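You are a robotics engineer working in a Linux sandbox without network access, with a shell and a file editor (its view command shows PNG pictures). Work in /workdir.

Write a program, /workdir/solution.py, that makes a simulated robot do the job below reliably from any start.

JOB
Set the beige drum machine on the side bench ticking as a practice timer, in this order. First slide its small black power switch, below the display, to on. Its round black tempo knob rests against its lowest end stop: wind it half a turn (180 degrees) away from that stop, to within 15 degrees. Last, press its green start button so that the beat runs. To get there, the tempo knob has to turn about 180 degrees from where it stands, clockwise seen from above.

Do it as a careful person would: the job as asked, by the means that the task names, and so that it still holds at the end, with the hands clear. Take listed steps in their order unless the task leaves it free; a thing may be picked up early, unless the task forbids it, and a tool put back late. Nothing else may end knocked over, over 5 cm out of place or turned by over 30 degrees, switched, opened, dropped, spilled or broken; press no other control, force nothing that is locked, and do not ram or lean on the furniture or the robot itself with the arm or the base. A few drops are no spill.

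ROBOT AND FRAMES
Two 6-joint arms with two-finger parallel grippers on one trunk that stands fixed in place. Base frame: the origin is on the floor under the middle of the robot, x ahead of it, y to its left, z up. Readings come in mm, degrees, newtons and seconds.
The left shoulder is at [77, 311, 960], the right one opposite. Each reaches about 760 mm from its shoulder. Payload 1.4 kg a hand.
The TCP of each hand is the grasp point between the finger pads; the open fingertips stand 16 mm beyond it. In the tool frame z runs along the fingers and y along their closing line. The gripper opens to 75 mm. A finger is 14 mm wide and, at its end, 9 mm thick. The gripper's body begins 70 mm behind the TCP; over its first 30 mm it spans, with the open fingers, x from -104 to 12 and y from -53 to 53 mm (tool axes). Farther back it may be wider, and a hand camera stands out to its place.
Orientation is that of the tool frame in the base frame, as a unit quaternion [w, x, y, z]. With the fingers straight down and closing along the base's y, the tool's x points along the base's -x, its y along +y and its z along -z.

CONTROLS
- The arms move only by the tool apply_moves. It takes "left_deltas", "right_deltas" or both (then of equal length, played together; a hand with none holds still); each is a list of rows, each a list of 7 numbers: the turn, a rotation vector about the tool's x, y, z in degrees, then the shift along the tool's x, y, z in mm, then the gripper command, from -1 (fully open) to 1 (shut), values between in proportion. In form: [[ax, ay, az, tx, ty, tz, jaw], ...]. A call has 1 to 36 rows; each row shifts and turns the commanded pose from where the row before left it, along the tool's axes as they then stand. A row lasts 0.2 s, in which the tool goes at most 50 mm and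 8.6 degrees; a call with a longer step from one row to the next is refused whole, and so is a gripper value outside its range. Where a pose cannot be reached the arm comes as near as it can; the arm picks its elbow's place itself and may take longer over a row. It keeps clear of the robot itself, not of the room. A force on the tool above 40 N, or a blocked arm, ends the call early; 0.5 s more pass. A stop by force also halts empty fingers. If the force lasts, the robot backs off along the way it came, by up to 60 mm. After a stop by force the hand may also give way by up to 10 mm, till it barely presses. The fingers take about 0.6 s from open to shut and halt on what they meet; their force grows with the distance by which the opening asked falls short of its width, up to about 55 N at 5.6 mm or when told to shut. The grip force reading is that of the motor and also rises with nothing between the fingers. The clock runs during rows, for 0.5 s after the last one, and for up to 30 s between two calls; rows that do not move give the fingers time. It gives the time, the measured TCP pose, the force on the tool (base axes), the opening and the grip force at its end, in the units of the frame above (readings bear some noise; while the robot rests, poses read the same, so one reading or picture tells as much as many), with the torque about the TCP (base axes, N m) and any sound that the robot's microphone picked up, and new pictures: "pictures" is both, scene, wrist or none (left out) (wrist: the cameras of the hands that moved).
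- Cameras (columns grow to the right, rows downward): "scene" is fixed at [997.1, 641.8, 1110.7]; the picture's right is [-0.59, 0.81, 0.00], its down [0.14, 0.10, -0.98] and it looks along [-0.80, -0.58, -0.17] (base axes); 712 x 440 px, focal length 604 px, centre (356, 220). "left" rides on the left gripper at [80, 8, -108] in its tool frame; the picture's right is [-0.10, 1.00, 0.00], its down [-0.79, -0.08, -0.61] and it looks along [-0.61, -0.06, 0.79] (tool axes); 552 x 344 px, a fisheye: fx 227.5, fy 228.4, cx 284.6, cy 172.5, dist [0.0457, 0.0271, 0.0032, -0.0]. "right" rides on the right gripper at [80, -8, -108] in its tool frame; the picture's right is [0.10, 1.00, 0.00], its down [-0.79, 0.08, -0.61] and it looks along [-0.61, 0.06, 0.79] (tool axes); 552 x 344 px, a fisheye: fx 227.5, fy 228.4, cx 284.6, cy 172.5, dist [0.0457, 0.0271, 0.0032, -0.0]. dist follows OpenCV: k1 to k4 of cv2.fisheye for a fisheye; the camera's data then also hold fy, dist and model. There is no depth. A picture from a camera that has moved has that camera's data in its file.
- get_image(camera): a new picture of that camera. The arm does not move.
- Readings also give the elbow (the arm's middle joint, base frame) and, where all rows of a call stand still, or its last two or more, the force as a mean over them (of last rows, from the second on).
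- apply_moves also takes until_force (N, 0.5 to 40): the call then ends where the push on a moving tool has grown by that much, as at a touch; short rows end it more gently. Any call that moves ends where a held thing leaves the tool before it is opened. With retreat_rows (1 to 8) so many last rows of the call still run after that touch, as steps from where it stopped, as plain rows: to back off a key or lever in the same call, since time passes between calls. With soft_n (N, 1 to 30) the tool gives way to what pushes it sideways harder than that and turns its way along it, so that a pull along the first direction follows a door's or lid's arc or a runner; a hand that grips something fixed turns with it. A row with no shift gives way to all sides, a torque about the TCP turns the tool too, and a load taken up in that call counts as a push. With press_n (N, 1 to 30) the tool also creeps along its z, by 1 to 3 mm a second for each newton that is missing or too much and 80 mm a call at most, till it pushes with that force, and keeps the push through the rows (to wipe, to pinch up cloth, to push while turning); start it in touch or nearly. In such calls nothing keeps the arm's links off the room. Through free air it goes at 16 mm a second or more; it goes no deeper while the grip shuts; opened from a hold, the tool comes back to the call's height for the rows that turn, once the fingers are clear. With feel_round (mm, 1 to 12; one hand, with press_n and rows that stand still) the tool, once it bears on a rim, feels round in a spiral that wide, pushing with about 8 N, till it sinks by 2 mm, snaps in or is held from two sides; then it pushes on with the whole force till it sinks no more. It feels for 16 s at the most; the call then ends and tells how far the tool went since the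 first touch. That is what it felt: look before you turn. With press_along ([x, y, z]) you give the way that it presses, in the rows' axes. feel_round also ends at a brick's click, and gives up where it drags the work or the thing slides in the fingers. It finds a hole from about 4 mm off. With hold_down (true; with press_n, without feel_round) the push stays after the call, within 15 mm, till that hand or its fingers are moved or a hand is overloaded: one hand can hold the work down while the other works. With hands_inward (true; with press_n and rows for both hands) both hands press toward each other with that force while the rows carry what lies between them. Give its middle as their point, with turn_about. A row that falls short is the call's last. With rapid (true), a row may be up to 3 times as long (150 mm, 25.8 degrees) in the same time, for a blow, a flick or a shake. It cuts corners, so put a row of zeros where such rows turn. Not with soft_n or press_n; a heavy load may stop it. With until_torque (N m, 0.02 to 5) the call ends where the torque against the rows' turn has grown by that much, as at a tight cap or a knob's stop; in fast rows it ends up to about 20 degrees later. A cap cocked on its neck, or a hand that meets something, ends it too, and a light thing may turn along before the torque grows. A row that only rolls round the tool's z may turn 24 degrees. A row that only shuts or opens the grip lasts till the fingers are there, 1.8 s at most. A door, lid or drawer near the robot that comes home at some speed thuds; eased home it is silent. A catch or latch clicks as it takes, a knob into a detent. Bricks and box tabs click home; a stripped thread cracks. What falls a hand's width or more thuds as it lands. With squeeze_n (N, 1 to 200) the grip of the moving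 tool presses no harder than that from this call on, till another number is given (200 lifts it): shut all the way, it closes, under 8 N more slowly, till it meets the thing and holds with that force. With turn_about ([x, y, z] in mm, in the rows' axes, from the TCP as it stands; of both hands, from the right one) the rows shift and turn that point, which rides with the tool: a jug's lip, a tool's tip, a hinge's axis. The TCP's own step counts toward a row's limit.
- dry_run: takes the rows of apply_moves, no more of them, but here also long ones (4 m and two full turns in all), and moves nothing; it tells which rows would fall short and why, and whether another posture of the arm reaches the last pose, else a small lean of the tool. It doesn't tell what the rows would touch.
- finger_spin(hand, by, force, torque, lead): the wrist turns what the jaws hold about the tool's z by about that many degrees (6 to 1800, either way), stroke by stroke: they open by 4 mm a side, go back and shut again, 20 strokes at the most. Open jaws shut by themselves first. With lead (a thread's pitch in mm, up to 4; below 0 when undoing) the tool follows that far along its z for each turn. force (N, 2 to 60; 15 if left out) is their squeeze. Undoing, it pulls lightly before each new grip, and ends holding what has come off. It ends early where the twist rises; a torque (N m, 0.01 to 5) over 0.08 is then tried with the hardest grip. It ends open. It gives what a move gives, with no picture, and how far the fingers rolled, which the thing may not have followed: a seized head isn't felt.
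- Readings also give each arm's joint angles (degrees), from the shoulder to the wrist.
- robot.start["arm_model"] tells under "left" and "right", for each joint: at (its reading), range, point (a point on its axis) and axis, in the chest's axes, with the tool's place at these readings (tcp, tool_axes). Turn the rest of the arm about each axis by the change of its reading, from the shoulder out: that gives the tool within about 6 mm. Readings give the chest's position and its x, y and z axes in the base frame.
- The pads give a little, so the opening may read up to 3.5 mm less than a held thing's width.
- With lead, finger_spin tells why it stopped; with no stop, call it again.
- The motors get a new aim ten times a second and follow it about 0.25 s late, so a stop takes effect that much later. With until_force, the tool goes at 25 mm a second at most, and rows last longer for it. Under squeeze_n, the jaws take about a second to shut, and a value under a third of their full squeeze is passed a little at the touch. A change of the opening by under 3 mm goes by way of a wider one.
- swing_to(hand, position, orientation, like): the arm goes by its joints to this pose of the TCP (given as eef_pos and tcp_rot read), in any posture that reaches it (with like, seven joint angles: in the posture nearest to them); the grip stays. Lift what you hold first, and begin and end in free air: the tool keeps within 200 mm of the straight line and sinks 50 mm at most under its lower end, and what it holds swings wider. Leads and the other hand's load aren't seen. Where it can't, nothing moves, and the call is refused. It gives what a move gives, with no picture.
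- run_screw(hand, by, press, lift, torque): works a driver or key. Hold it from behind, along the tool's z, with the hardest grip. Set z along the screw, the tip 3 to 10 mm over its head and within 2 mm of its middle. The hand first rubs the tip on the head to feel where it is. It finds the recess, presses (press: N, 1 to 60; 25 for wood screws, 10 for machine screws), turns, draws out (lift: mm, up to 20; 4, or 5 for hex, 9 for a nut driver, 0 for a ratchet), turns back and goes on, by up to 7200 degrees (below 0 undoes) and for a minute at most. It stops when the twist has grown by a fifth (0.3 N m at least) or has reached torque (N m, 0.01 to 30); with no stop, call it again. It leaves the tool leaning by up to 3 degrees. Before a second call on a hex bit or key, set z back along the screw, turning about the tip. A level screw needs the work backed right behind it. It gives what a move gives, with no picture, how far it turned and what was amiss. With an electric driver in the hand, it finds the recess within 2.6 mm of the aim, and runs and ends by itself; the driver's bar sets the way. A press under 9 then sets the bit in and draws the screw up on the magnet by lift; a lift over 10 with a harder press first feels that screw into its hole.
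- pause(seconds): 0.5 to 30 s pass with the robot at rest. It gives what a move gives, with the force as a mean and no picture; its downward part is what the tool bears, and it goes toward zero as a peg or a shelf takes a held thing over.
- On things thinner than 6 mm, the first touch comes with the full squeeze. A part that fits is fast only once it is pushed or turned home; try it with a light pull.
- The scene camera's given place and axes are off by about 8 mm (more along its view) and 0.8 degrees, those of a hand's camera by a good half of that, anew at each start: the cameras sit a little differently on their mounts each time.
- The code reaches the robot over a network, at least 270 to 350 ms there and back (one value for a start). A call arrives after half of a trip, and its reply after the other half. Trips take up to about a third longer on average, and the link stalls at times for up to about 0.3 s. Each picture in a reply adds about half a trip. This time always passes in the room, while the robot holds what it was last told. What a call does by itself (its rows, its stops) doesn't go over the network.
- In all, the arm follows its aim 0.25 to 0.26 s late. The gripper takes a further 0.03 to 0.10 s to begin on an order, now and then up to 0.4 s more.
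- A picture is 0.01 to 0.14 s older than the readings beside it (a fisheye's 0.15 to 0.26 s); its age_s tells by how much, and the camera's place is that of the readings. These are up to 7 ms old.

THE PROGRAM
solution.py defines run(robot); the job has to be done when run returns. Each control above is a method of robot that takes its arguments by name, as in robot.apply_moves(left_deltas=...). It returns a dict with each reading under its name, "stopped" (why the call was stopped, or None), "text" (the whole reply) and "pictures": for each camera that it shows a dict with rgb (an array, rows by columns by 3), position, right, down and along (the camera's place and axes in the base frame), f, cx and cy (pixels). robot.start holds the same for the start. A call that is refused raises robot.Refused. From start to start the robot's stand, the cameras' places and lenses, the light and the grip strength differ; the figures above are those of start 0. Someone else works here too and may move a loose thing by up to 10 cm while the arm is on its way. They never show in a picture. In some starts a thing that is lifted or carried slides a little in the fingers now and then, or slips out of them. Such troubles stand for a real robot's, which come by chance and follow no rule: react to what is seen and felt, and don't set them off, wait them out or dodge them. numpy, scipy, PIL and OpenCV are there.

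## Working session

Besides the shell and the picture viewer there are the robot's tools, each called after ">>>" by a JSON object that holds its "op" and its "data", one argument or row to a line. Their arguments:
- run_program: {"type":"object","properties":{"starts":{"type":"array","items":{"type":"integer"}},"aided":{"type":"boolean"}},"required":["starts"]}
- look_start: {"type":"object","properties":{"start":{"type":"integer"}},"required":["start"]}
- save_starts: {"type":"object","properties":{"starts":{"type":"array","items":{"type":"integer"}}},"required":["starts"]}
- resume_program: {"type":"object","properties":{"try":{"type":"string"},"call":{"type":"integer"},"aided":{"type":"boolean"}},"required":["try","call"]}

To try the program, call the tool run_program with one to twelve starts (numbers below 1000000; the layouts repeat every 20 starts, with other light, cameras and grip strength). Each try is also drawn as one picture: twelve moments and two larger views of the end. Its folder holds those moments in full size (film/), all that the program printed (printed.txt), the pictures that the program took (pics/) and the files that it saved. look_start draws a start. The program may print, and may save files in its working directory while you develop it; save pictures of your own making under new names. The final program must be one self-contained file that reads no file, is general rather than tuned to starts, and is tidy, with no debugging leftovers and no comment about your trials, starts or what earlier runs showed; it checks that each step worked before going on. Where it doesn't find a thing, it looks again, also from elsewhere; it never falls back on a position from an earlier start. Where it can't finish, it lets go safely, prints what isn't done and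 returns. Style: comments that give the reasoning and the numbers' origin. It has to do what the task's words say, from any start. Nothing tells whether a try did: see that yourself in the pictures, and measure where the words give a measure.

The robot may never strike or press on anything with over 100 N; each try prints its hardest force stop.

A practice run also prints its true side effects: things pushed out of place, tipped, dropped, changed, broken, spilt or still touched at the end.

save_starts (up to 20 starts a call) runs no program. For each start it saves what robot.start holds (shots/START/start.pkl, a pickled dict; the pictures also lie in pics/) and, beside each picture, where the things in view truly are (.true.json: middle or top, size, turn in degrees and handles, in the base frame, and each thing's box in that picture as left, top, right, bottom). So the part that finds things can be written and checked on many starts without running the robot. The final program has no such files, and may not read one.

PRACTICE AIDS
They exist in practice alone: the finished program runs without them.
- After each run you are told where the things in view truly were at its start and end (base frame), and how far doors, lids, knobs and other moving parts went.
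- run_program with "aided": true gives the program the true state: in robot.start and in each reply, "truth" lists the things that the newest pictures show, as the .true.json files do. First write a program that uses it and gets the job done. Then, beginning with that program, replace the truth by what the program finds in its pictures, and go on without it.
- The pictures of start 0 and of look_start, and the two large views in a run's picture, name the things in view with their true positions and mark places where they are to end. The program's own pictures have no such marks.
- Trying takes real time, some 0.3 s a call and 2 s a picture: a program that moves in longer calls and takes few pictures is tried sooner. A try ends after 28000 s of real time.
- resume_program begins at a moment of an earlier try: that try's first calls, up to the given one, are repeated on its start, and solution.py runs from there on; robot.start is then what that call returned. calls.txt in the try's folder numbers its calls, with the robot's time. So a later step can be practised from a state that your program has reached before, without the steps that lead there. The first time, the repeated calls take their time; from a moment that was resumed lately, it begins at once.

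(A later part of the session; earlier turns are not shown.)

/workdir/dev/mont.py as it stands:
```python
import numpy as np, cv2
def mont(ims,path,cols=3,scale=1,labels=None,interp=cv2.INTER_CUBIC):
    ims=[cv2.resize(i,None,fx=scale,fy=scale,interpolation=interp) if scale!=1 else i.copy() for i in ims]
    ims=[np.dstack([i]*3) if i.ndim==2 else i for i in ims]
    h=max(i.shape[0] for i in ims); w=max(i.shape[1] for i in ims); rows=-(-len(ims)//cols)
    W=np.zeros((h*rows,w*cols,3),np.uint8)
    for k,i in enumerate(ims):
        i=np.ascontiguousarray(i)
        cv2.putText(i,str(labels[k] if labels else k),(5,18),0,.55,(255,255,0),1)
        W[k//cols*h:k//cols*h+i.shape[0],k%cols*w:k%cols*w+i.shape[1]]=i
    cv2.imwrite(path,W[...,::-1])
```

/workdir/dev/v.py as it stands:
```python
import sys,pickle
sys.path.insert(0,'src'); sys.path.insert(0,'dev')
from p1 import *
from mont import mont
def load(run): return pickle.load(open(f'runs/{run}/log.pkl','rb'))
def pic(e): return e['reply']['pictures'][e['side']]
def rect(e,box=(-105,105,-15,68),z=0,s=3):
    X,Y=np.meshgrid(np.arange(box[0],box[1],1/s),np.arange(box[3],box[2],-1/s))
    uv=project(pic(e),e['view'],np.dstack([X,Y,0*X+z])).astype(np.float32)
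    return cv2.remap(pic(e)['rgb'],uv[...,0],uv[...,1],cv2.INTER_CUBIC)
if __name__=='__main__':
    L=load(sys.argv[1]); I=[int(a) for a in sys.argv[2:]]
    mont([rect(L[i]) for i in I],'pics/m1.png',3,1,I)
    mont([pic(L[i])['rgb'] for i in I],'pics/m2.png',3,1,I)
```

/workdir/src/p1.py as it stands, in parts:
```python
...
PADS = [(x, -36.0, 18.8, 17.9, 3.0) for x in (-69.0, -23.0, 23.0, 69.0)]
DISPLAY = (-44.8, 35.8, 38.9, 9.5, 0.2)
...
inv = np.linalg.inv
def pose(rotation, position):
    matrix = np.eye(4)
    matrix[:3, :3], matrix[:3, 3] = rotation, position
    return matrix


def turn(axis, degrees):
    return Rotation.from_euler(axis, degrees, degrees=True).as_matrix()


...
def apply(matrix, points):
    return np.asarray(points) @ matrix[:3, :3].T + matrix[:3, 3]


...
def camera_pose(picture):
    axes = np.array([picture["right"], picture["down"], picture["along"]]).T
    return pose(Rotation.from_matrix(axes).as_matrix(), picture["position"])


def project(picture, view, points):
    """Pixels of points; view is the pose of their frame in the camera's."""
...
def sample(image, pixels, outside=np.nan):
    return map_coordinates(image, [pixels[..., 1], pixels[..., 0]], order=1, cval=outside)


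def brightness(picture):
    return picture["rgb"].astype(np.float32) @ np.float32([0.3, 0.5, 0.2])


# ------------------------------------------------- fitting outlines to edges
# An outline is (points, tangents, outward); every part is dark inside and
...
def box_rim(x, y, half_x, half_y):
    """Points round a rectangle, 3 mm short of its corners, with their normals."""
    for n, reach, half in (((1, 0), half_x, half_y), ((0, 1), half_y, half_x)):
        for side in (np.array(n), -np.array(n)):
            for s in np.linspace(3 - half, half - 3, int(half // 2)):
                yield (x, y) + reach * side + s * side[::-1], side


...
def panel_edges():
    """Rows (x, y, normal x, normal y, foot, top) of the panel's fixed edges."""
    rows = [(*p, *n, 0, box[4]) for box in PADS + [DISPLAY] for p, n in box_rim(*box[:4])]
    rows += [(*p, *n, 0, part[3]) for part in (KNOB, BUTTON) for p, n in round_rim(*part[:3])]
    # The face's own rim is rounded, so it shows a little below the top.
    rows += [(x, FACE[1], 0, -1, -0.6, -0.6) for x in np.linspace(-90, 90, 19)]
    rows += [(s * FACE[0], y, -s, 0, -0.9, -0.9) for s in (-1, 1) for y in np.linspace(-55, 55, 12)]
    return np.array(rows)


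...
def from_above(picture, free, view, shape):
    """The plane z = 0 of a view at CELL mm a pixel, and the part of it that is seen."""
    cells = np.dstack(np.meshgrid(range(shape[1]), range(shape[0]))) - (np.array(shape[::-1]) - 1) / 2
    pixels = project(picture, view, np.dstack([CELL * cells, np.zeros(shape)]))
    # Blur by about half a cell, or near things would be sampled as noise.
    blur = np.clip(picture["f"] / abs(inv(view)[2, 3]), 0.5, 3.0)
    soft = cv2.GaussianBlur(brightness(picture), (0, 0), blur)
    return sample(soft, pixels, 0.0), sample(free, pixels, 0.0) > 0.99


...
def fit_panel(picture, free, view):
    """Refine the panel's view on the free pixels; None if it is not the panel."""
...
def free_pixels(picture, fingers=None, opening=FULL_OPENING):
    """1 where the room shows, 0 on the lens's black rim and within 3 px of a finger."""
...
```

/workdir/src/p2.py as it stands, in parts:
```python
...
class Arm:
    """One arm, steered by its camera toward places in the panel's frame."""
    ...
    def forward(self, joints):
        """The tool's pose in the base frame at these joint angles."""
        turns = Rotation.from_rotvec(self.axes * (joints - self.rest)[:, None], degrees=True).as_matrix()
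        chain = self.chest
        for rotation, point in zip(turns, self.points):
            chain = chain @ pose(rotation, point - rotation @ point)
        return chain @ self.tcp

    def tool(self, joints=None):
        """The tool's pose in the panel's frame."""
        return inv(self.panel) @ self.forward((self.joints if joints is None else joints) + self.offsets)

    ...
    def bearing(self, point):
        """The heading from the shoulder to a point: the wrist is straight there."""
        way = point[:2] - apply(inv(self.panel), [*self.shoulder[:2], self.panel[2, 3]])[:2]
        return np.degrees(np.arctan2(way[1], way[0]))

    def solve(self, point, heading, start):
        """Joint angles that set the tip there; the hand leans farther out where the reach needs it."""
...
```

```bash
cd /workdir; cut -c1-190 runs/009_start2/printed.txt | sed -n 12,42p; cat > dev/c3.py <<'E'
import sys; sys.path.insert(0,'dev')
from v import *
ims=[]
for r,i in (('009_start0',16),('009_start0',18),('009_start1',14),('009_start1',16)):
    L=load(r); ims.append(L[i]['reply']['pictures']['right']['rgb'])
mont(ims,'pics/m2.png',2,1.5)
E
python dev/c3.py
```

```text
13 r t55 tip [ 63.1  -1.1 129.7] hd 118.2 lean 10.5 roll -4.7 w 75.1 lag [-0.2  1.   0.2 -0.3 -0.4 -0.3] F [-1.  -1.1  0.8] sw=11.0 kn=0.0 bt=-0.0 M=[460, -2, 770] -90
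14 r t60 tip [ 37.5  29.4  50.5] hd 118.6 lean 11.0 roll 0.2 w 75.1 lag [-0.3  0.3  0.7 -1.1 -0.2 -0.5] F [-6.5 -3.5 -0.6] sw=11.0 kn=0.0 bt=-0.0 M=[460, -2, 770] -90
16 r t65 tip [ 39.8  36.9  25.8] hd 118.9 lean 11.1 roll 0.0 w 35.9 lag [-0.2  1.1 -0.6  0.3 -0.1 -0.4] F [ 0.1  0.5  0.5] sw=11.0 kn=0.0 bt=-0.0 M=[460, -2, 770] -90
17 r t69 tip [ 41.7  33.5  28.4] hd 89.2 lean 9.5 roll -0.1 w 35.9 lag [-0.2  0.3  0.6 -1.1  0.4 -0.1] F [-6.3 -3.6 -0.2] sw=11.0 kn=0.0 bt=-0.0 M=[460, -2, 770] -90
18 r t75 tip [ 46.5  35.8  29.9] hd 148.4 lean 10.2 roll -0.6 w 35.9 lag [-0.2  1.  -0.7 -0.3 -0.3 -0.3] F [-6.6 -3.5 -0.6] sw=11.0 kn=0.0 bt=-0.0 M=[460, -2, 770] -90
offsets [ 0.   0.7  1.7  1.   2.7  1.8]
wound 0 227
19 r t79 tip [ 42.2  37.6   4.2] hd 148.7 lean 10.1 roll -0.3 w 35.9 lag [-0.1  0.8 -0.4 -0.  -0.5 -0.4] F [-5.  -2.6 -0.1] sw=11.0 kn=0.0 bt=-0.0 M=[460, -2, 770] -90
20 r t83 tip [ 43.1  34.3   3.6] hd 148.7 lean 9.8 roll 0.2 w 35.9 lag [-0.2  0.9 -0.8  0.  -0.5 -0.5] F [-6.7 -4.   0.4] sw=11.0 kn=0.0 bt=-0.0 M=[460, -2, 770] -90
21 r t86 tip [ 43.   35.4   3.5] hd 149.1 lean 10.0 roll 0.3 w 17.3 lag [-0.1  0.9 -0.8  0.1 -0.3 -0.2] F [-4.8 -2.   0.4] sw=11.0 kn=0.2 bt=-0.0 M=[459, -2, 770] -90
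22 r t91 tip [ 42.   35.1   3.4] hd 90.3 lean 9.7 roll -0.1 w 17.3 lag [-0.1  0.4  0.  -0.5  0.   0.6] F [-0.5 -1.6  0.9] sw=11.0 kn=59.2 bt=-0.0 M=[459, -2, 770] -90
23 r t93 tip [ 41.5  35.6   3.7] hd 89.6 lean 9.7 roll 0.0 w 36.1 lag [-0.2  0.3  0.3 -0.7 -0.1  0. ] F [-7.  -3.9 -0.1] sw=11.0 kn=59.6 bt=-0.0 M=[459, -2, 770] -90
wound 59 227
24 r t99 tip [ 41.1  35.8   6.3] hd 149.1 lean 10.4 roll 0.2 w 36.1 lag [-0.2  0.9 -0.4 -0.2 -0.2 -0.4] F [-6.2 -3.5  0.3] sw=11.0 kn=59.6 bt=-0.0 M=[459, -2, 770] -90
25 r t102 tip [ 39.9  37.2   5. ] hd 149.4 lean 10.7 roll 0.3 w 17.2 lag [-0.2  0.6 -0.  -0.1 -0.1 -0.1] F [-6.3 -2.3 -0.2] sw=11.0 kn=59.6 bt=-0.0 M=[459, -2, 770] -90
26 r t107 tip [ 42.   38.6   4.8] hd 89.6 lean 10.0 roll -0.3 w 17.2 lag [ 0.   0.7 -0.1 -0.2 -0.1  0.5] F [ 4.7  2.3  3.1] sw=11.0 kn=119.7 bt=-0.0 M=[459, -2, 770] -90
27 r t109 tip [ 41.8  38.5   4.7] hd 89.3 lean 10.0 roll -0.3 w 36.1 lag [-0.1  0.7 -0.2 -0.2 -0.2  0.2] F [-2.3 -2.   0.5] sw=11.0 kn=119.7 bt=-0.0 M=[459, -2, 770] -90
wound 123 227
28 r t114 tip [ 42.4  33.8   3.7] hd 147.5 lean 9.7 roll 0.1 w 36.1 lag [-0.2  0.8 -0.3 -0.5 -0.3 -0.4] F [-4.8 -3.   0.6] sw=11.0 kn=119.7 bt=-0.0 M=[459, -2, 770] -90
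29 r t118 tip [ 41.5  36.3   1. ] hd 147.6 lean 10.2 roll 0.0 w 17.3 lag [-0.2  0.5 -0.3  0.2 -0.2 -0.2] F [-7.3 -3.3  0.7] sw=11.0 kn=119.8 bt=-0.0 M=[459, -2, 770] -90
30 r t122 tip [ 42.   36.8   0.7] hd 91.5 lean 9.9 roll -0.2 w 17.1 lag [-0.1  0.6  0.1 -0.6 -0.1  0.6] F [ 5.5  1.9  1.5] sw=11.0 kn=177.0 bt=-0.0 M=[459, -2, 770] -90
31 r t124 tip [ 41.6  37.3   0.7] hd 91.2 lean 10.0 roll -0.1 w 36.3 lag [-0.1  0.6 -0.  -0.5 -0.1  0.3] F [-1.8 -0.1 -0.2] sw=11.0 kn=177.0 bt=-0.0 M=[459, -2, 770] -90
wound 180 227
33 r t131 tip [ 76.3  36.6  55.4] hd 116.6 lean 10.6 roll -0.1 w 36.3 lag [-0.3  1.  -0.8 -0.  -0.3 -0.5] F [-3.8 -1.8 -0.2] sw=11.0 kn=177.0 bt=-0.0 M=[459, -2, 770] -90
35 r t138 tip [ 79.1  34.3  24.1] hd 116.7 lean 9.6 roll 0.2 w 1.0 lag [-0.3  0.7 -0.4 -0.5 -0.3 -0.4] F [-6.3 -2.6  0.5] sw=11.0 kn=177.0 bt=-0.0 M=[459, -2, 770] -90
lamp False (np.float32(0.03996703), np.float32(0.2950837))
36 r t141 tip [ 79.3  35.1   9.5] hd 116.7 lean 10.0 roll 0.2 w 1.0 lag [-0.2  1.  -0.8 -0.3 -0.  -0.1] F [-6.2 -2.4  0.8] sw=11.0 kn=177.0 bt=-0.0 M=[459, -2, 770] -90
lamp False (np.float32(0.033785373), np.float32(0.2877596))
   TEXT 37 heard: click
37 r t144 tip [ 78.8  36.7   1.7] hd 116.6 lean 10.0 roll 0.2 w 1.0 lag [-0.1  1.6  1.2 -2.7  0.2 -0.1] F [ 4.1  2.4  5.9] sw=11.0 kn=177.0 bt=1.5 M=[459, -2, 770] -90
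38 r t147 tip [ 79.   36.2  22.4] hd 116.5 lean 9.2 roll 0.2 w 1.0 lag [-0.2 -0.6  0.1 -0.3  0.2 -0. ] F [-1.9 -1.3 -1.9] sw=11.0 kn=177.0 bt=-0.0 M=[459, -2, 770] -90
```

View /workdir/pics/m2.png

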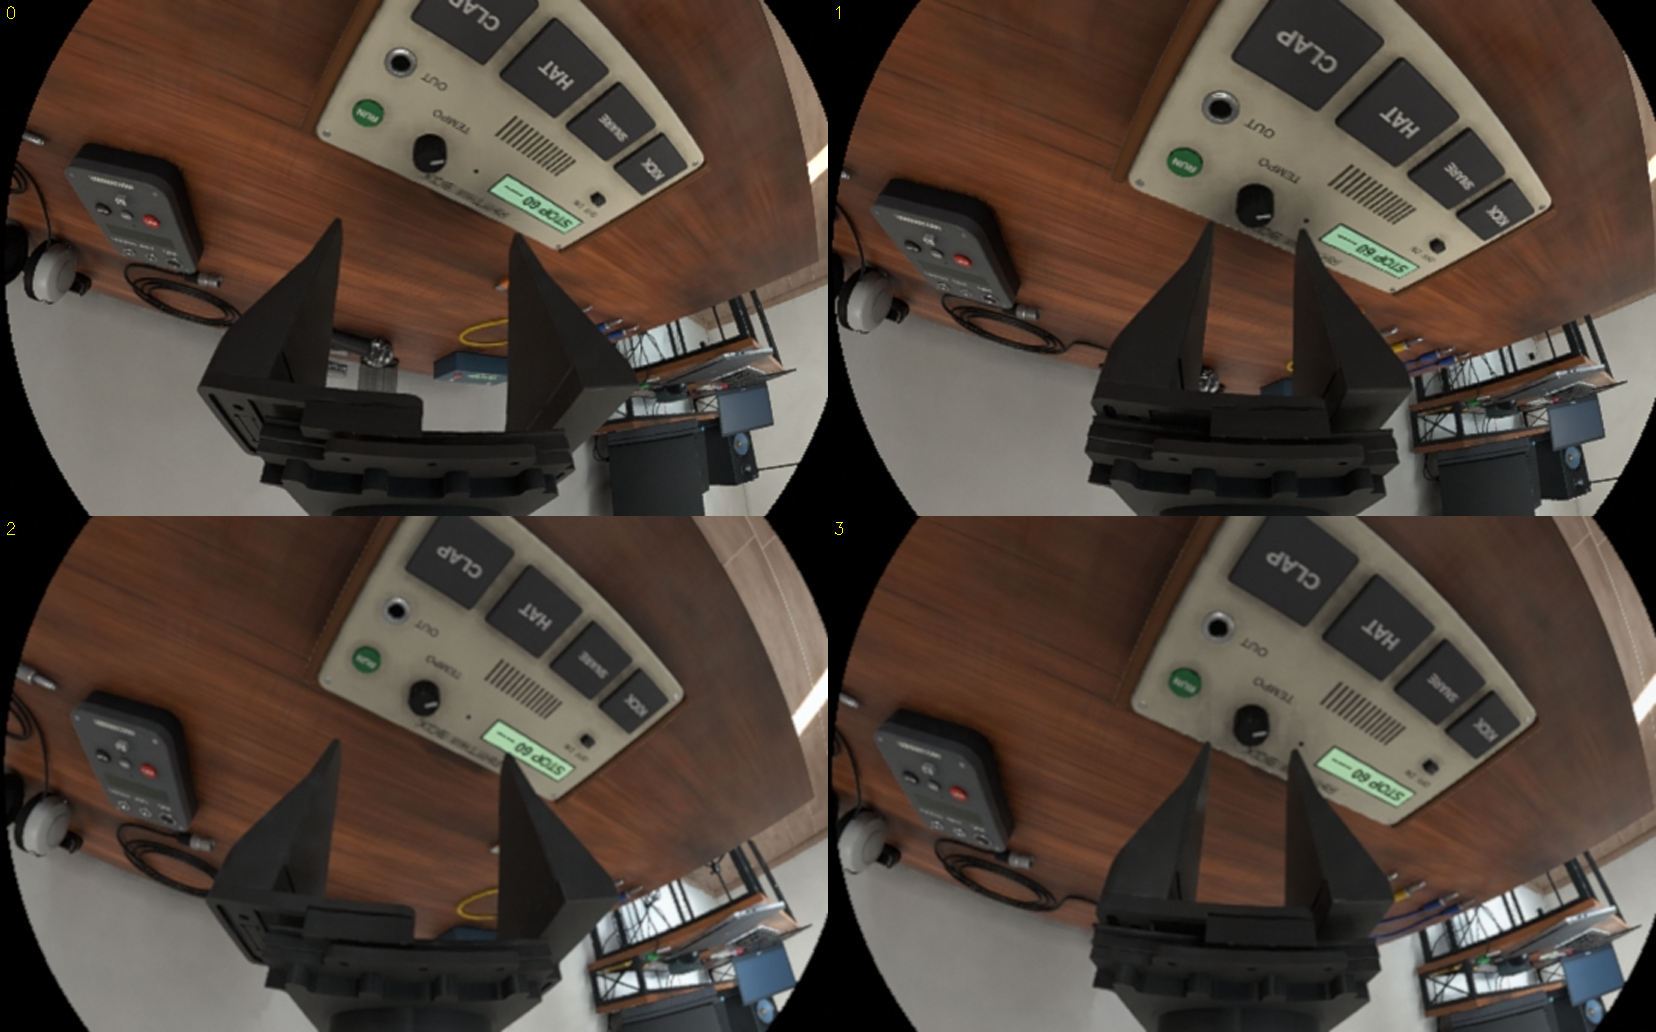

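```bash
cd /workdir; cat > dev/c4.py <<'E'
import sys; sys.path.insert(0,'dev')
from v import *
for r,i,j in (('009_start0',16,18),('009_start1',14,16)):
    L=load(r); p=L[j]['reply']['pictures']['right']
    view=inv(camera_pose(p))@camera_pose(pic(L[i]))@L[i]['view']
    v=fit_panel(p,free_pixels(p,L[i]['fingers'],36),view); print(r,v is None,fit_panel.last)
for r in ('009_start0','009_start1','009_start2'):
    L=load(r)
    for i,e in enumerate(L):
        if 'view' in e:
            fit_panel(pic(e),free_pixels(pic(e),e['fingers'],e['reply'][e['side']+'_gripper_width']),e['view']); print(i,np.round(fit_panel.last,2),end='; ')
    print()
E
python dev/c4.py; cat dev/t1.py
```

```text
009_start0 True (np.float64(0.772), np.float64(0.9456391875746715), np.float64(0.5845349408718535))
009_start1 True (np.float64(0.7936507936507936), np.float64(0.9516129032258065), np.float64(0.5587723933801803))
3 [0.99 1.   0.88]; 4 [1.   0.99 0.86]; 6 [0.98 0.93 0.83]; 7 [0.98 0.91 0.81]; 8 [0.97 0.9  0.8 ]; 9 [0.96 0.88 0.76]; 10 [0.9  0.9  0.73]; 11 [0.83 0.89 0.69]; 12 [0.84 0.94 0.74]; 15 [0.82 1.   0.67]; 16 [0.81 0.93 0.63]; 
2 [0.99 0.99 0.89]; 3 [0.99 0.98 0.88]; 5 [0.98 0.93 0.86]; 6 [0.99 0.9  0.83]; 7 [0.97 0.88 0.8 ]; 8 [0.89 0.89 0.68]; 9 [0.87 0.88 0.64]; 10 [0.84 0.93 0.66]; 13 [0.84 0.96 0.64]; 14 [0.82 0.94 0.61]; 
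2 [0.99 1.   0.9 ]; 3 [0.99 0.98 0.88]; 5 [0.99 0.94 0.85]; 6 [0.98 0.92 0.82]; 7 [0.96 0.89 0.78]; 8 [0.88 0.9  0.74]; 9 [0.85 0.89 0.7 ]; 10 [0.84 0.94 0.75]; 13 [0.83 0.98 0.73]; 14 [0.84 0.91 0.71]; 16 [0.82 0.93 0.67]; 17 [0.85 0.96 0.68]; 18 [0.94 0.82 0.79]; 19 [0.86 0.76 0.71]; 20 [0.85 0.75 0.69]; 21 [0.87 0.77 0.75]; 22 [0.87 0.94 0.66]; 23 [0.86 0.94 0.63]; 24 [0.86 0.76 0.71]; 25 [0.87 0.79 0.76]; 26 [0.87 0.93 0.65]; 27 [0.87 0.93 0.62]; 28 [0.84 0.75 0.7 ]; 29 [0.87 0.78 0.75]; 30 [0.86 0.93 0.64]; 31 [0.86 0.93 0.61]; 33 [0.81 0.99 0.71]; 35 [0.77 0.98 0.66]; 36 [0.72 0.97 0.64]; 37 [0.69 0.96 0.62]; 38 [0.79 0.98 0.67]; 39 [0.78 0.98 0.67]; 40 [0.77 0.98 0.67]; 41 [0.79 0.98 0.67]; 42 [0.78 0.98 0.67]; 43 [0.78 0.98 0.67]; 44 [0.79 0.98 0.67]; 
import sys,pickle,time,json
sys.path.insert(0,'src')
from p1 import *
np.set_printoptions(precision=0,suppress=True,linewidth=200)
def tcp(r,h):
    q=r[h+'_tcp_rot']; return pose(Rotation.from_quat([*q[1:],q[0]]).as_matrix(),r[h+'_eef_pos'])
def do(name,r,F):
    for c,p in r['pictures'].items():
        t=time.time(); free=free_pixels(p)
        if c!='scene':
            if c not in F: F[c]=fit_fingers([p],inv(camera_pose(p))@tcp(r,c))
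            free=free_pixels(p,F[c],r[c+'_gripper_width'])
        v=search_panel(p,free)
        B=None if v is None else camera_pose(p)@v
        print(name,c[0],'k %d ncc %.2f'%search_panel.last,'%.2f %.2f %.2f'%fit_panel.last,'NONE' if v is None else np.r_[B[:3,3],rotvec(B[:3,:3]@turn('z',90))],flush=True)
if sys.argv[1]=='s':
    for s in range(20): do(s,pickle.load(open(f'shots/{s}/start.pkl','rb')),{})
else:
    for run in ['003_start1','004_start6','004_start7','004_start8']:
        F={}
        for i,r in enumerate(pickle.load(open(f'runs/{run}/log.pkl','rb'))):
            if i and (run[2]=='3' or i in (3,4,9,60,61,65)): do(run[-1]+'.'+str(i),r,F)
```

```bash
cd /workdir; python - <<'E'
s=open('src/p1.py').read()
s=s.replace('''    rows = [(*p, *n, 0, box[4]) for box in PADS + [DISPLAY] for p, n in box_rim(*box[:4])]
''','''    rows = [(*p, *n, 0, box[4]) for box in PADS for p, n in box_rim(*box[:4])]
''')
s=s.replace('''    soft = cv2.GaussianBlur(brightness(picture), (0, 0), blur)
    return''','''    # Green counts as dark, so that the display looks alike whether lit or not.
    soft = cv2.GaussianBlur(brightness(picture) * np.where(greenish(picture["rgb"]), 0.2, 1.0), (0, 0), blur)
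    return''')
s=s.replace('''# ------------------------------------------------- fitting outlines to edges''','''def greenish(colours):
    """The lit display has some 30 % more green than red; the beige has about none."""
    return colours[..., 1] > 1.13 * colours[..., 0] + 3


# ------------------------------------------------- fitting outlines to edges''')
open('src/p1.py','w').write(s)
E
cat > dev/c4.py <<'E'
import sys; sys.path.insert(0,'dev')
from v import *
np.set_printoptions(precision=2,suppress=True,linewidth=200)
for r in sys.argv[1:]:
    L=load(r)
    for i,e in enumerate(L):
        if 'view' in e:
            p=pic(e); v=fit_panel(p,free_pixels(p,e['fingers'],e['reply'][e['side']+'_gripper_width']),e['view'])
            tip=lambda v: apply(inv(v)@e['fingers'],[0,0,16])
            X,Y=np.meshgrid(np.linspace(-78,-10,20),np.linspace(28,43,6)); uv=project(p,v,np.dstack([X,Y,0*X])); c=np.dstack([sample(p['rgb'][...,k].astype(float),uv) for k in range(3)]).reshape(-1,3)
            X,Y=np.meshgrid(np.linspace(-90,90,20),np.linspace(-15,-12,2)); uv=project(p,v,np.dstack([X,Y,0*X])); b=np.dstack([sample(p['rgb'][...,k].astype(float),uv) for k in range(3)]).reshape(-1,3)
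            print(r,i,np.array(fit_panel.last),tip(v)-tip(e['view']),'z',tip(v)[2].round(1),c[np.argsort(c[:,1])[-20]].round(),np.nanmedian(b,0).round())
E
python dev/c4.py 009_start0 009_start1 009_start2
```

```text
009_start0 3 [0.99 1.   0.89] [-0.09  0.08 -0.05] z 138.5 [58. 57. 45.] [174. 162. 136.]
009_start0 4 [0.99 0.99 0.87] [-0.05  0.05 -0.09] z 52.8 [43. 46. 38.] [164. 151. 127.]
009_start0 6 [0.98 0.93 0.83] [-0.03  0.   -0.05] z 22.6 [45. 46. 39.] [176. 164. 139.]
009_start0 7 [0.99 0.91 0.81] [-0.02  0.01 -0.07] z 15.0 [37. 39. 33.] [160. 149. 127.]
009_start0 8 [0.97 0.9  0.8 ] [-0.02  0.   -0.08] z 10.1 [43. 43. 36.] [176. 163. 138.]
009_start0 9 [0.96 0.88 0.77] [-0.01  0.   -0.08] z 1.4 [43. 42. 40.] [182. 170. 145.]
009_start0 10 [0.98 0.9  0.81] [ 0.    0.01 -0.01] z 1.4 [151. 189. 155.] [159. 148. 125.]
009_start0 11 [0.95 0.89 0.77] [0. 0. 0.] z 3.0 [150. 185. 153.] [159. 147. 125.]
009_start0 12 [0.98 0.94 0.84] [-0.  0.  0.] z 28.9 [143. 186. 148.] [159. 147. 123.]
009_start0 15 [0.99 1.   0.85] [ 0. -0. -0.] z 128.5 [155. 196. 163.] [143. 134. 113.]
009_start0 16 [0.99 0.93 0.81] [ 0.  0. -0.] z 57.7 [149. 195. 158.] [143. 134. 112.]
009_start1 2 [0.99 0.99 0.9 ] [-0.07  0.09 -0.06] z 120.9 [53. 51. 44.] [134. 128. 113.]
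009_start1 3 [0.99 0.98 0.88] [-0.03  0.01 -0.05] z 53.0 [39. 41. 37.] [121. 114. 100.]
009_start1 5 [0.98 0.93 0.86] [-0.02  0.02 -0.1 ] z 25.9 [40. 41. 36.] [123. 117. 103.]
009_start1 6 [0.99 0.9  0.83] [-0.02  0.   -0.09] z 10.1 [40. 42. 38.] [126. 120. 105.]
009_start1 7 [0.97 0.88 0.81] [ 0.    0.02 -0.13] z 2.6 [36. 36. 33.] [113. 107.  95.]
009_start1 8 [0.97 0.89 0.82] [ 0.  0. -0.] z 2.1 [161. 202. 162.] [120. 114. 101.]
009_start1 9 [0.98 0.88 0.8 ] [-0. -0.  0.] z 2.1 [162. 199. 163.] [120. 114. 100.]
009_start1 10 [0.99 0.93 0.86] [ 0.  0. -0.] z 26.7 [164. 200. 164.] [123. 117. 102.]
009_start1 13 [0.98 0.96 0.88] [-0.  0.  0.] z 127.6 [176. 215. 174.] [131. 125. 109.]
009_start1 14 [0.98 0.94 0.86] [-0.  0. -0.] z 53.3 [168. 207. 167.] [117. 111.  97.]
009_start2 2 [0.99 1.   0.9 ] [-0.05  0.07  0.01] z 129.4 [74. 72. 64.] [170. 160. 146.]
009_start2 3 [0.99 0.98 0.88] [-0.03  0.02 -0.04] z 53.5 [53. 52. 46.] [168. 157. 143.]
009_start2 5 [0.99 0.94 0.85] [-0.02  0.02 -0.07] z 25.4 [53. 54. 50.] [174. 163. 150.]
009_start2 6 [0.98 0.92 0.83] [-0.01  0.02 -0.1 ] z 12.7 [44. 43. 38.] [158. 148. 137.]
009_start2 7 [0.96 0.89 0.79] [-0.01 -0.01 -0.06] z 1.2 [40. 40. 37.] [160. 150. 138.]
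009_start2 8 [0.97 0.9  0.82] [-0. -0.  0.] z 1.1 [169. 201. 157.] [164. 153. 141.]
009_start2 9 [0.98 0.89 0.79] [ 0.  0. -0.] z 1.3 [171. 203. 157.] [167. 157. 145.]
009_start2 10 [0.99 0.94 0.85] [-0. -0.  0.] z 27.0 [170. 200. 156.] [168. 158. 145.]
009_start2 13 [0.99 0.98 0.88] [ 0.  0. -0.] z 130.6 [178. 221. 177.] [158. 157. 145.]
009_start2 14 [0.99 0.91 0.85] [0. 0. 0.] z 51.5 [182. 231. 181.] [160. 158. 146.]
009_start2 16 [0.98 0.93 0.84] [-0.01  0.01 -0.02] z 26.8 [169. 214. 167.] [145. 143. 131.]
009_start2 17 [0.98 0.96 0.84] [-0.02  0.01 -0.03] z 29.3 [181. 229. 181.] [157. 156. 143.]
009_start2 18 [0.96 0.82 0.8 ] [ 0.  0. -0.] z 30.9 [34. 33. 32.] [149. 147. 136.]
009_start2 19 [0.87 0.76 0.71] [-0.  0. -0.] z 5.2 [38. 37. 36.] [162. 161. 148.]
009_start2 20 [0.87 0.75 0.7 ] [-0.  0. -0.] z 4.5 [35. 33. 30.] [151. 150. 138.]
009_start2 21 [0.87 0.77 0.75] [0. 0. 0.] z 4.5 [41. 38. 35.] [156. 155. 144.]
009_start2 22 [0.99 0.94 0.83] [-0.01  0.   -0.04] z 4.3 [190. 233. 189.] [158. 157. 144.]
009_start2 23 [0.98 0.94 0.8 ] [-0.01  0.   -0.04] z 4.6 [177. 224. 176.] [151. 150. 138.]
009_start2 24 [0.88 0.76 0.72] [ 0.  0. -0.] z 7.3 [39. 35. 32.] [156. 155. 142.]
009_start2 25 [0.87 0.79 0.76] [-0. -0. -0.] z 6.0 [38. 37. 36.] [155. 154. 143.]
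009_start2 26 [0.97 0.93 0.83] [-0.01 -0.   -0.05] z 5.7 [182. 229. 181.] [155. 154. 141.]
009_start2 27 [0.97 0.93 0.8 ] [-0.02 -0.   -0.04] z 5.6 [200. 254. 200.] [173. 170. 157.]
009_start2 28 [0.86 0.75 0.7 ] [-0.  0. -0.] z 4.6 [36. 33. 30.] [149. 148. 136.]
009_start2 29 [0.87 0.78 0.75] [ 0.  0. -0.] z 1.9 [34. 33. 32.] [143. 142. 130.]
009_start2 30 [0.97 0.93 0.82] [-0.01 -0.   -0.04] z 1.6 [177. 225. 176.] [152. 152. 140.]
009_start2 31 [0.98 0.93 0.79] [-0.01 -0.   -0.04] z 1.6 [191. 240. 191.] [164. 162. 150.]
009_start2 33 [0.98 0.99 0.86] [-0. -0. -0.] z 56.4 [170. 216. 169.] [154. 153. 141.]
009_start2 35 [0.93 0.98 0.82] [ 0.  0. -0.] z 25.0 [178. 223. 177.] [159. 158. 146.]
009_start2 36 [0.86 0.97 0.8 ] [-0.01  0.   -0.02] z 10.5 [178. 226. 177.] [160. 160. 147.]
009_start2 37 [0.84 0.96 0.78] [ 0.02 -0.    0.01] z 2.7 [185. 232. 185.] [167. 165. 152.]
009_start2 38 [0.96 0.98 0.82] [-0.  0. -0.] z 23.3 [178. 223. 177.] [160. 159. 146.]
009_start2 39 [0.93 0.98 0.82] [-0.  0.  0.] z 23.4 [178. 223. 177.] [158. 157. 145.]
009_start2 40 [0.94 0.98 0.82] [0. 0. 0.] z 23.6 [160. 200. 159.] [144. 143. 132.]
009_start2 41 [0.95 0.98 0.82] [-0.    0.   -0.01] z 23.7 [185. 226. 183.] [161. 160. 148.]
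009_start2 42 [0.95 0.98 0.82] [0. 0. 0.] z 23.8 [195. 244. 194.] [175. 173. 159.]
009_start2 43 [0.94 0.98 0.82] [-0.01  0.   -0.01] z 24.0 [183. 228. 182.] [163. 162. 149.]
009_start2 44 [0.95 0.98 0.82] [-0.01  0.   -0.01] z 24.1 [182. 226. 182.] [164. 163. 150.]
```

```bash
cd /workdir; python - <<'E'
s=open('src/p1.py').read()
s=s.replace('''    """The lit display has some 30 % more green than red; the beige has about none."""
    return colours[..., 1] > 1.13 * colours[..., 0] + 3
''','''    """The lit display has a quarter more green than red and blue; the beige under 5 % more."""
    return colours[..., 1] > 1.14 * colours[..., ::2].mean(-1) + 2
''')
open('src/p1.py','w').write(s)
E
cat src/p1.py src/p2.py > /tmp/sol.py; cat > dev/k1.py <<'E'
import sys,pickle; sys.path.insert(0,'/tmp')
from sol import *
import sol
np.set_printoptions(precision=1,suppress=True,linewidth=200)
class R: start=pickle.load(open('shots/0/start.pkl','rb'))
a=Arm(R,'right'); print(a.low,a.high)
for j in ([0,5,90,85,90,0],[35,5,90,85,90,0],[35,20,85,65,90,0],[-25,5,90,85,90,0],[35,20,70,75,90,0]):
    T=a.forward(np.array(j,float)); print(j,T[:3,3],T[:3,2])
sol.MOST_LEAN=80
for el in (45,35,25,15):
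  a.low[2]=el
  for x,y in ((510,0),(560,0),(610,0),(580,70),(510,100),(310,0),(340,-70),(410,-100)):
    a.panel=pose(turn('z',-90),[x,y,785]); P=np.array([42,36,5.]); hd=a.bearing(P); o=[]
    for P2,h in ((P,hd),(P,hd+30),(P+[0,0,71],hd)):
        try:
            j=a.solve(P2,h,np.array([20,50,60,60,90,0.])); o+= [j,'%.0f'%np.degrees(np.arccos(-a.tool(j)[2,2]))]
        except Unfinished: o+=['X']
    print(el,x,y,*o)
E
python dev/k1.py
```

```text
[-144.  -84.   45.  -84.    6. -114.] [169. 114. 171.  84. 174. 114.]
[0, 5, 90, 85, 90, 0] [ 308.4 -300.1 1021. ] [-0.  0. -1.]
[35, 5, 90, 85, 90, 0] [ 263.5 -157.7 1021. ] [-0. -0. -1.]
[35, 20, 85, 65, 90, 0] [355.7 -93.1 958.3] [ 0.1  0.1 -1. ]
[-25, 5, 90, 85, 90, 0] [ 285.1 -405.1 1021. ] [-0.  0. -1.]
[35, 20, 70, 75, 90, 0] [ 367.3  -85.  1024.5] [ 0.2  0.1 -1. ]
45 510 0 [28.  64.5 45.  51.7 90.  -0. ] 19 [ 26.8  64.5  45.   53.   79.7 -29.6] 20 [28.  56.4 45.  55.9 90.  -0. ] 23
45 560 0 [25.7 65.6 45.  40.8 90.  -0. ] 29 [ 22.7  65.8  45.   41.8  73.4 -29. ] 32 [25.7 57.9 45.  45.  90.  -0. ] 32
45 610 0 [23.8 67.7 45.  28.3 90.  -0. ] 39 [ 18.9  68.5  45.   28.2  66.7 -26.6] 44 [23.8 60.2 45.  32.7 90.  -0. ] 42
45 580 70 [30.6 68.1 45.  26.8 90.  -0. ] 40 [ 25.5  69.   45.   26.3  65.9 -26.2] 45 [30.6 60.6 45.  31.2 90.  -0. ] 43
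45 510 100 [36.4 66.  45.  38.5 90.  -0. ] 31 [ 33.   66.3  45.   39.4  72.1 -28.7] 34 [36.4 58.2 45.  42.8 90.  -0. ] 34
45 310 0 [ 42.1  33.8 100.6  35.6  90.   -0. ] 10 [ 42.9  33.8 100.5  37.   85.1 -28.8] 10 [42.1 27.6 92.8 49.7 90.  -0. ] 10
45 340 -70 [ 30.8  30.5 105.9  33.5  90.   -0. ] 10 [ 31.7  30.5 105.9  34.8  85.2 -28.8] 10 [30.8 23.9 98.2 47.9 90.  -0. ] 10
45 410 -100 [22.3 39.9 90.  40.  90.  -0. ] 10 [ 23.1  39.9  90.   41.4  85.1 -28.9] 10 [22.3 34.5 81.9 53.6 90.  -0. ] 10
35 510 0 [28.  69.4 35.  59.  90.  -0. ] 17 [ 27.3  69.4  35.   60.4  81.1 -29.5] 18 [28.  61.4 35.  63.2 90.  -0. ] 20
35 560 0 [25.7 70.4 35.  48.4 90.  -0. ] 26 [ 23.1  70.5  35.   49.5  74.9 -29.2] 29 [25.7 62.7 35.  52.5 90.  -0. ] 30
35 610 0 [23.8 72.2 35.  36.3 90.  -0. ] 36 [ 19.4  72.8  35.   36.5  68.3 -27.3] 41 [23.8 64.8 35.  40.5 90.  -0. ] 40
35 580 70 [30.6 72.5 35.  34.8 90.  -0. ] 38 [ 26.   73.2  35.   34.8  67.5 -26.9] 42 [30.6 65.1 35.  39.1 90.  -0. ] 41
35 510 100 [36.4 70.6 35.  46.2 90.  -0. ] 28 [ 33.5  70.8  35.   47.2  73.7 -29. ] 31 [36.4 63.  35.  50.3 90.  -0. ] 32
35 310 0 [ 42.1  33.8 100.6  35.6  90.   -0. ] 10 [ 42.9  33.8 100.5  37.   85.1 -28.8] 10 [42.1 27.6 92.8 49.7 90.  -0. ] 10
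35 340 -70 [ 30.8  30.5 105.9  33.5  90.   -0. ] 10 [ 31.7  30.5 105.9  34.8  85.2 -28.8] 10 [30.8 23.9 98.2 47.9 90.  -0. ] 10
35 410 -100 [22.3 39.9 90.  40.  90.  -0. ] 10 [ 23.1  39.9  90.   41.4  85.1 -28.9] 10 [22.3 34.5 81.9 53.6 90.  -0. ] 10
25 510 0 [28.  74.4 25.  65.5 90.  -0. ] 15 [ 27.6  74.3  25.   66.8  82.  -29.4] 16 [28.  66.4 25.  69.6 90.  -0. ] 19
25 560 0 [25.7 75.2 25.  55.  90.  -0. ] 25 [ 23.4  75.3  25.   56.2  75.8 -29.3] 27 [25.7 67.5 25.  59.  90.  -0. ] 28
25 610 0 [23.8 76.9 25.  43.1 90.  -0. ] 35 [ 19.7  77.4  25.   43.5  69.3 -27.7] 39 [23.8 69.5 25.  47.3 90.  -0. ] 38
25 580 70 [30.6 77.1 25.  41.7 90.  -0. ] 36 [ 26.3  77.7  25.   41.9  68.5 -27.3] 41 [30.6 69.8 25.  45.8 90.  -0. ] 39
25 510 100 [36.4 75.4 25.  52.8 90.  -0. ] 27 [ 33.8  75.6  25.   53.9  74.6 -29.1] 30 [36.4 67.9 25.  56.8 90.  -0. ] 30
25 310 0 [ 42.1  33.8 100.6  35.6  90.   -0. ] 10 [ 42.9  33.8 100.5  37.   85.1 -28.8] 10 [42.1 27.6 92.8 49.7 90.  -0. ] 10
25 340 -70 [ 30.8  30.5 105.9  33.5  90.   -0. ] 10 [ 31.7  30.5 105.9  34.8  85.2 -28.8] 10 [30.8 23.9 98.2 47.9 90.  -0. ] 10
25 410 -100 [22.3 39.9 90.  40.  90.  -0. ] 10 [ 23.1  39.9  90.   41.4  85.1 -28.9] 10 [22.3 34.5 81.9 53.6 90.  -0. ] 10
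15 510 0 [28.  79.3 15.  71.1 90.  -0. ] 15 [ 27.7  79.2  15.   72.4  82.3 -29.4] 15 [28.  71.4 15.  75.2 90.  -0. ] 18
15 560 0 [25.7 80.  15.  60.7 90.  -0. ] 24 [ 23.5  80.1  15.   61.9  76.2 -29.4] 27 [25.7 72.4 15.  64.7 90.  -0. ] 28
15 610 0 [23.8 81.7 15.  48.9 90.  -0. ] 34 [ 19.8  82.1  15.   49.4  69.7 -27.8] 39 [23.8 74.3 15.  53.  90.  -0. ] 38
15 580 70 [30.6 81.9 15.  47.4 90.  -0. ] 36 [ 26.4  82.5  15.   47.8  68.9 -27.5] 40 [30.6 74.6 15.  51.6 90.  -0. ] 39
15 510 100 [36.4 80.3 15.  58.5 90.  -0. ] 26 [ 33.9  80.4  15.   59.6  75.  -29.2] 29 [36.4 72.7 15.  62.5 90.  -0. ] 30
15 310 0 [ 42.1  33.8 100.6  35.6  90.   -0. ] 10 [ 42.9  33.8 100.5  37.   85.1 -28.8] 10 [42.1 27.6 92.8 49.7 90.  -0. ] 10
15 340 -70 [ 30.8  30.5 105.9  33.5  90.   -0. ] 10 [ 31.7  30.5 105.9  34.8  85.2 -28.8] 10 [30.8 23.9 98.2 47.9 90.  -0. ] 10
15 410 -100 [22.3 39.9 90.  40.  90.  -0. ] 10 [ 23.1  39.9  90.   41.4  85.1 -28.9] 10 [22.3 34.5 81.9 53.6 90.  -0. ] 10
```

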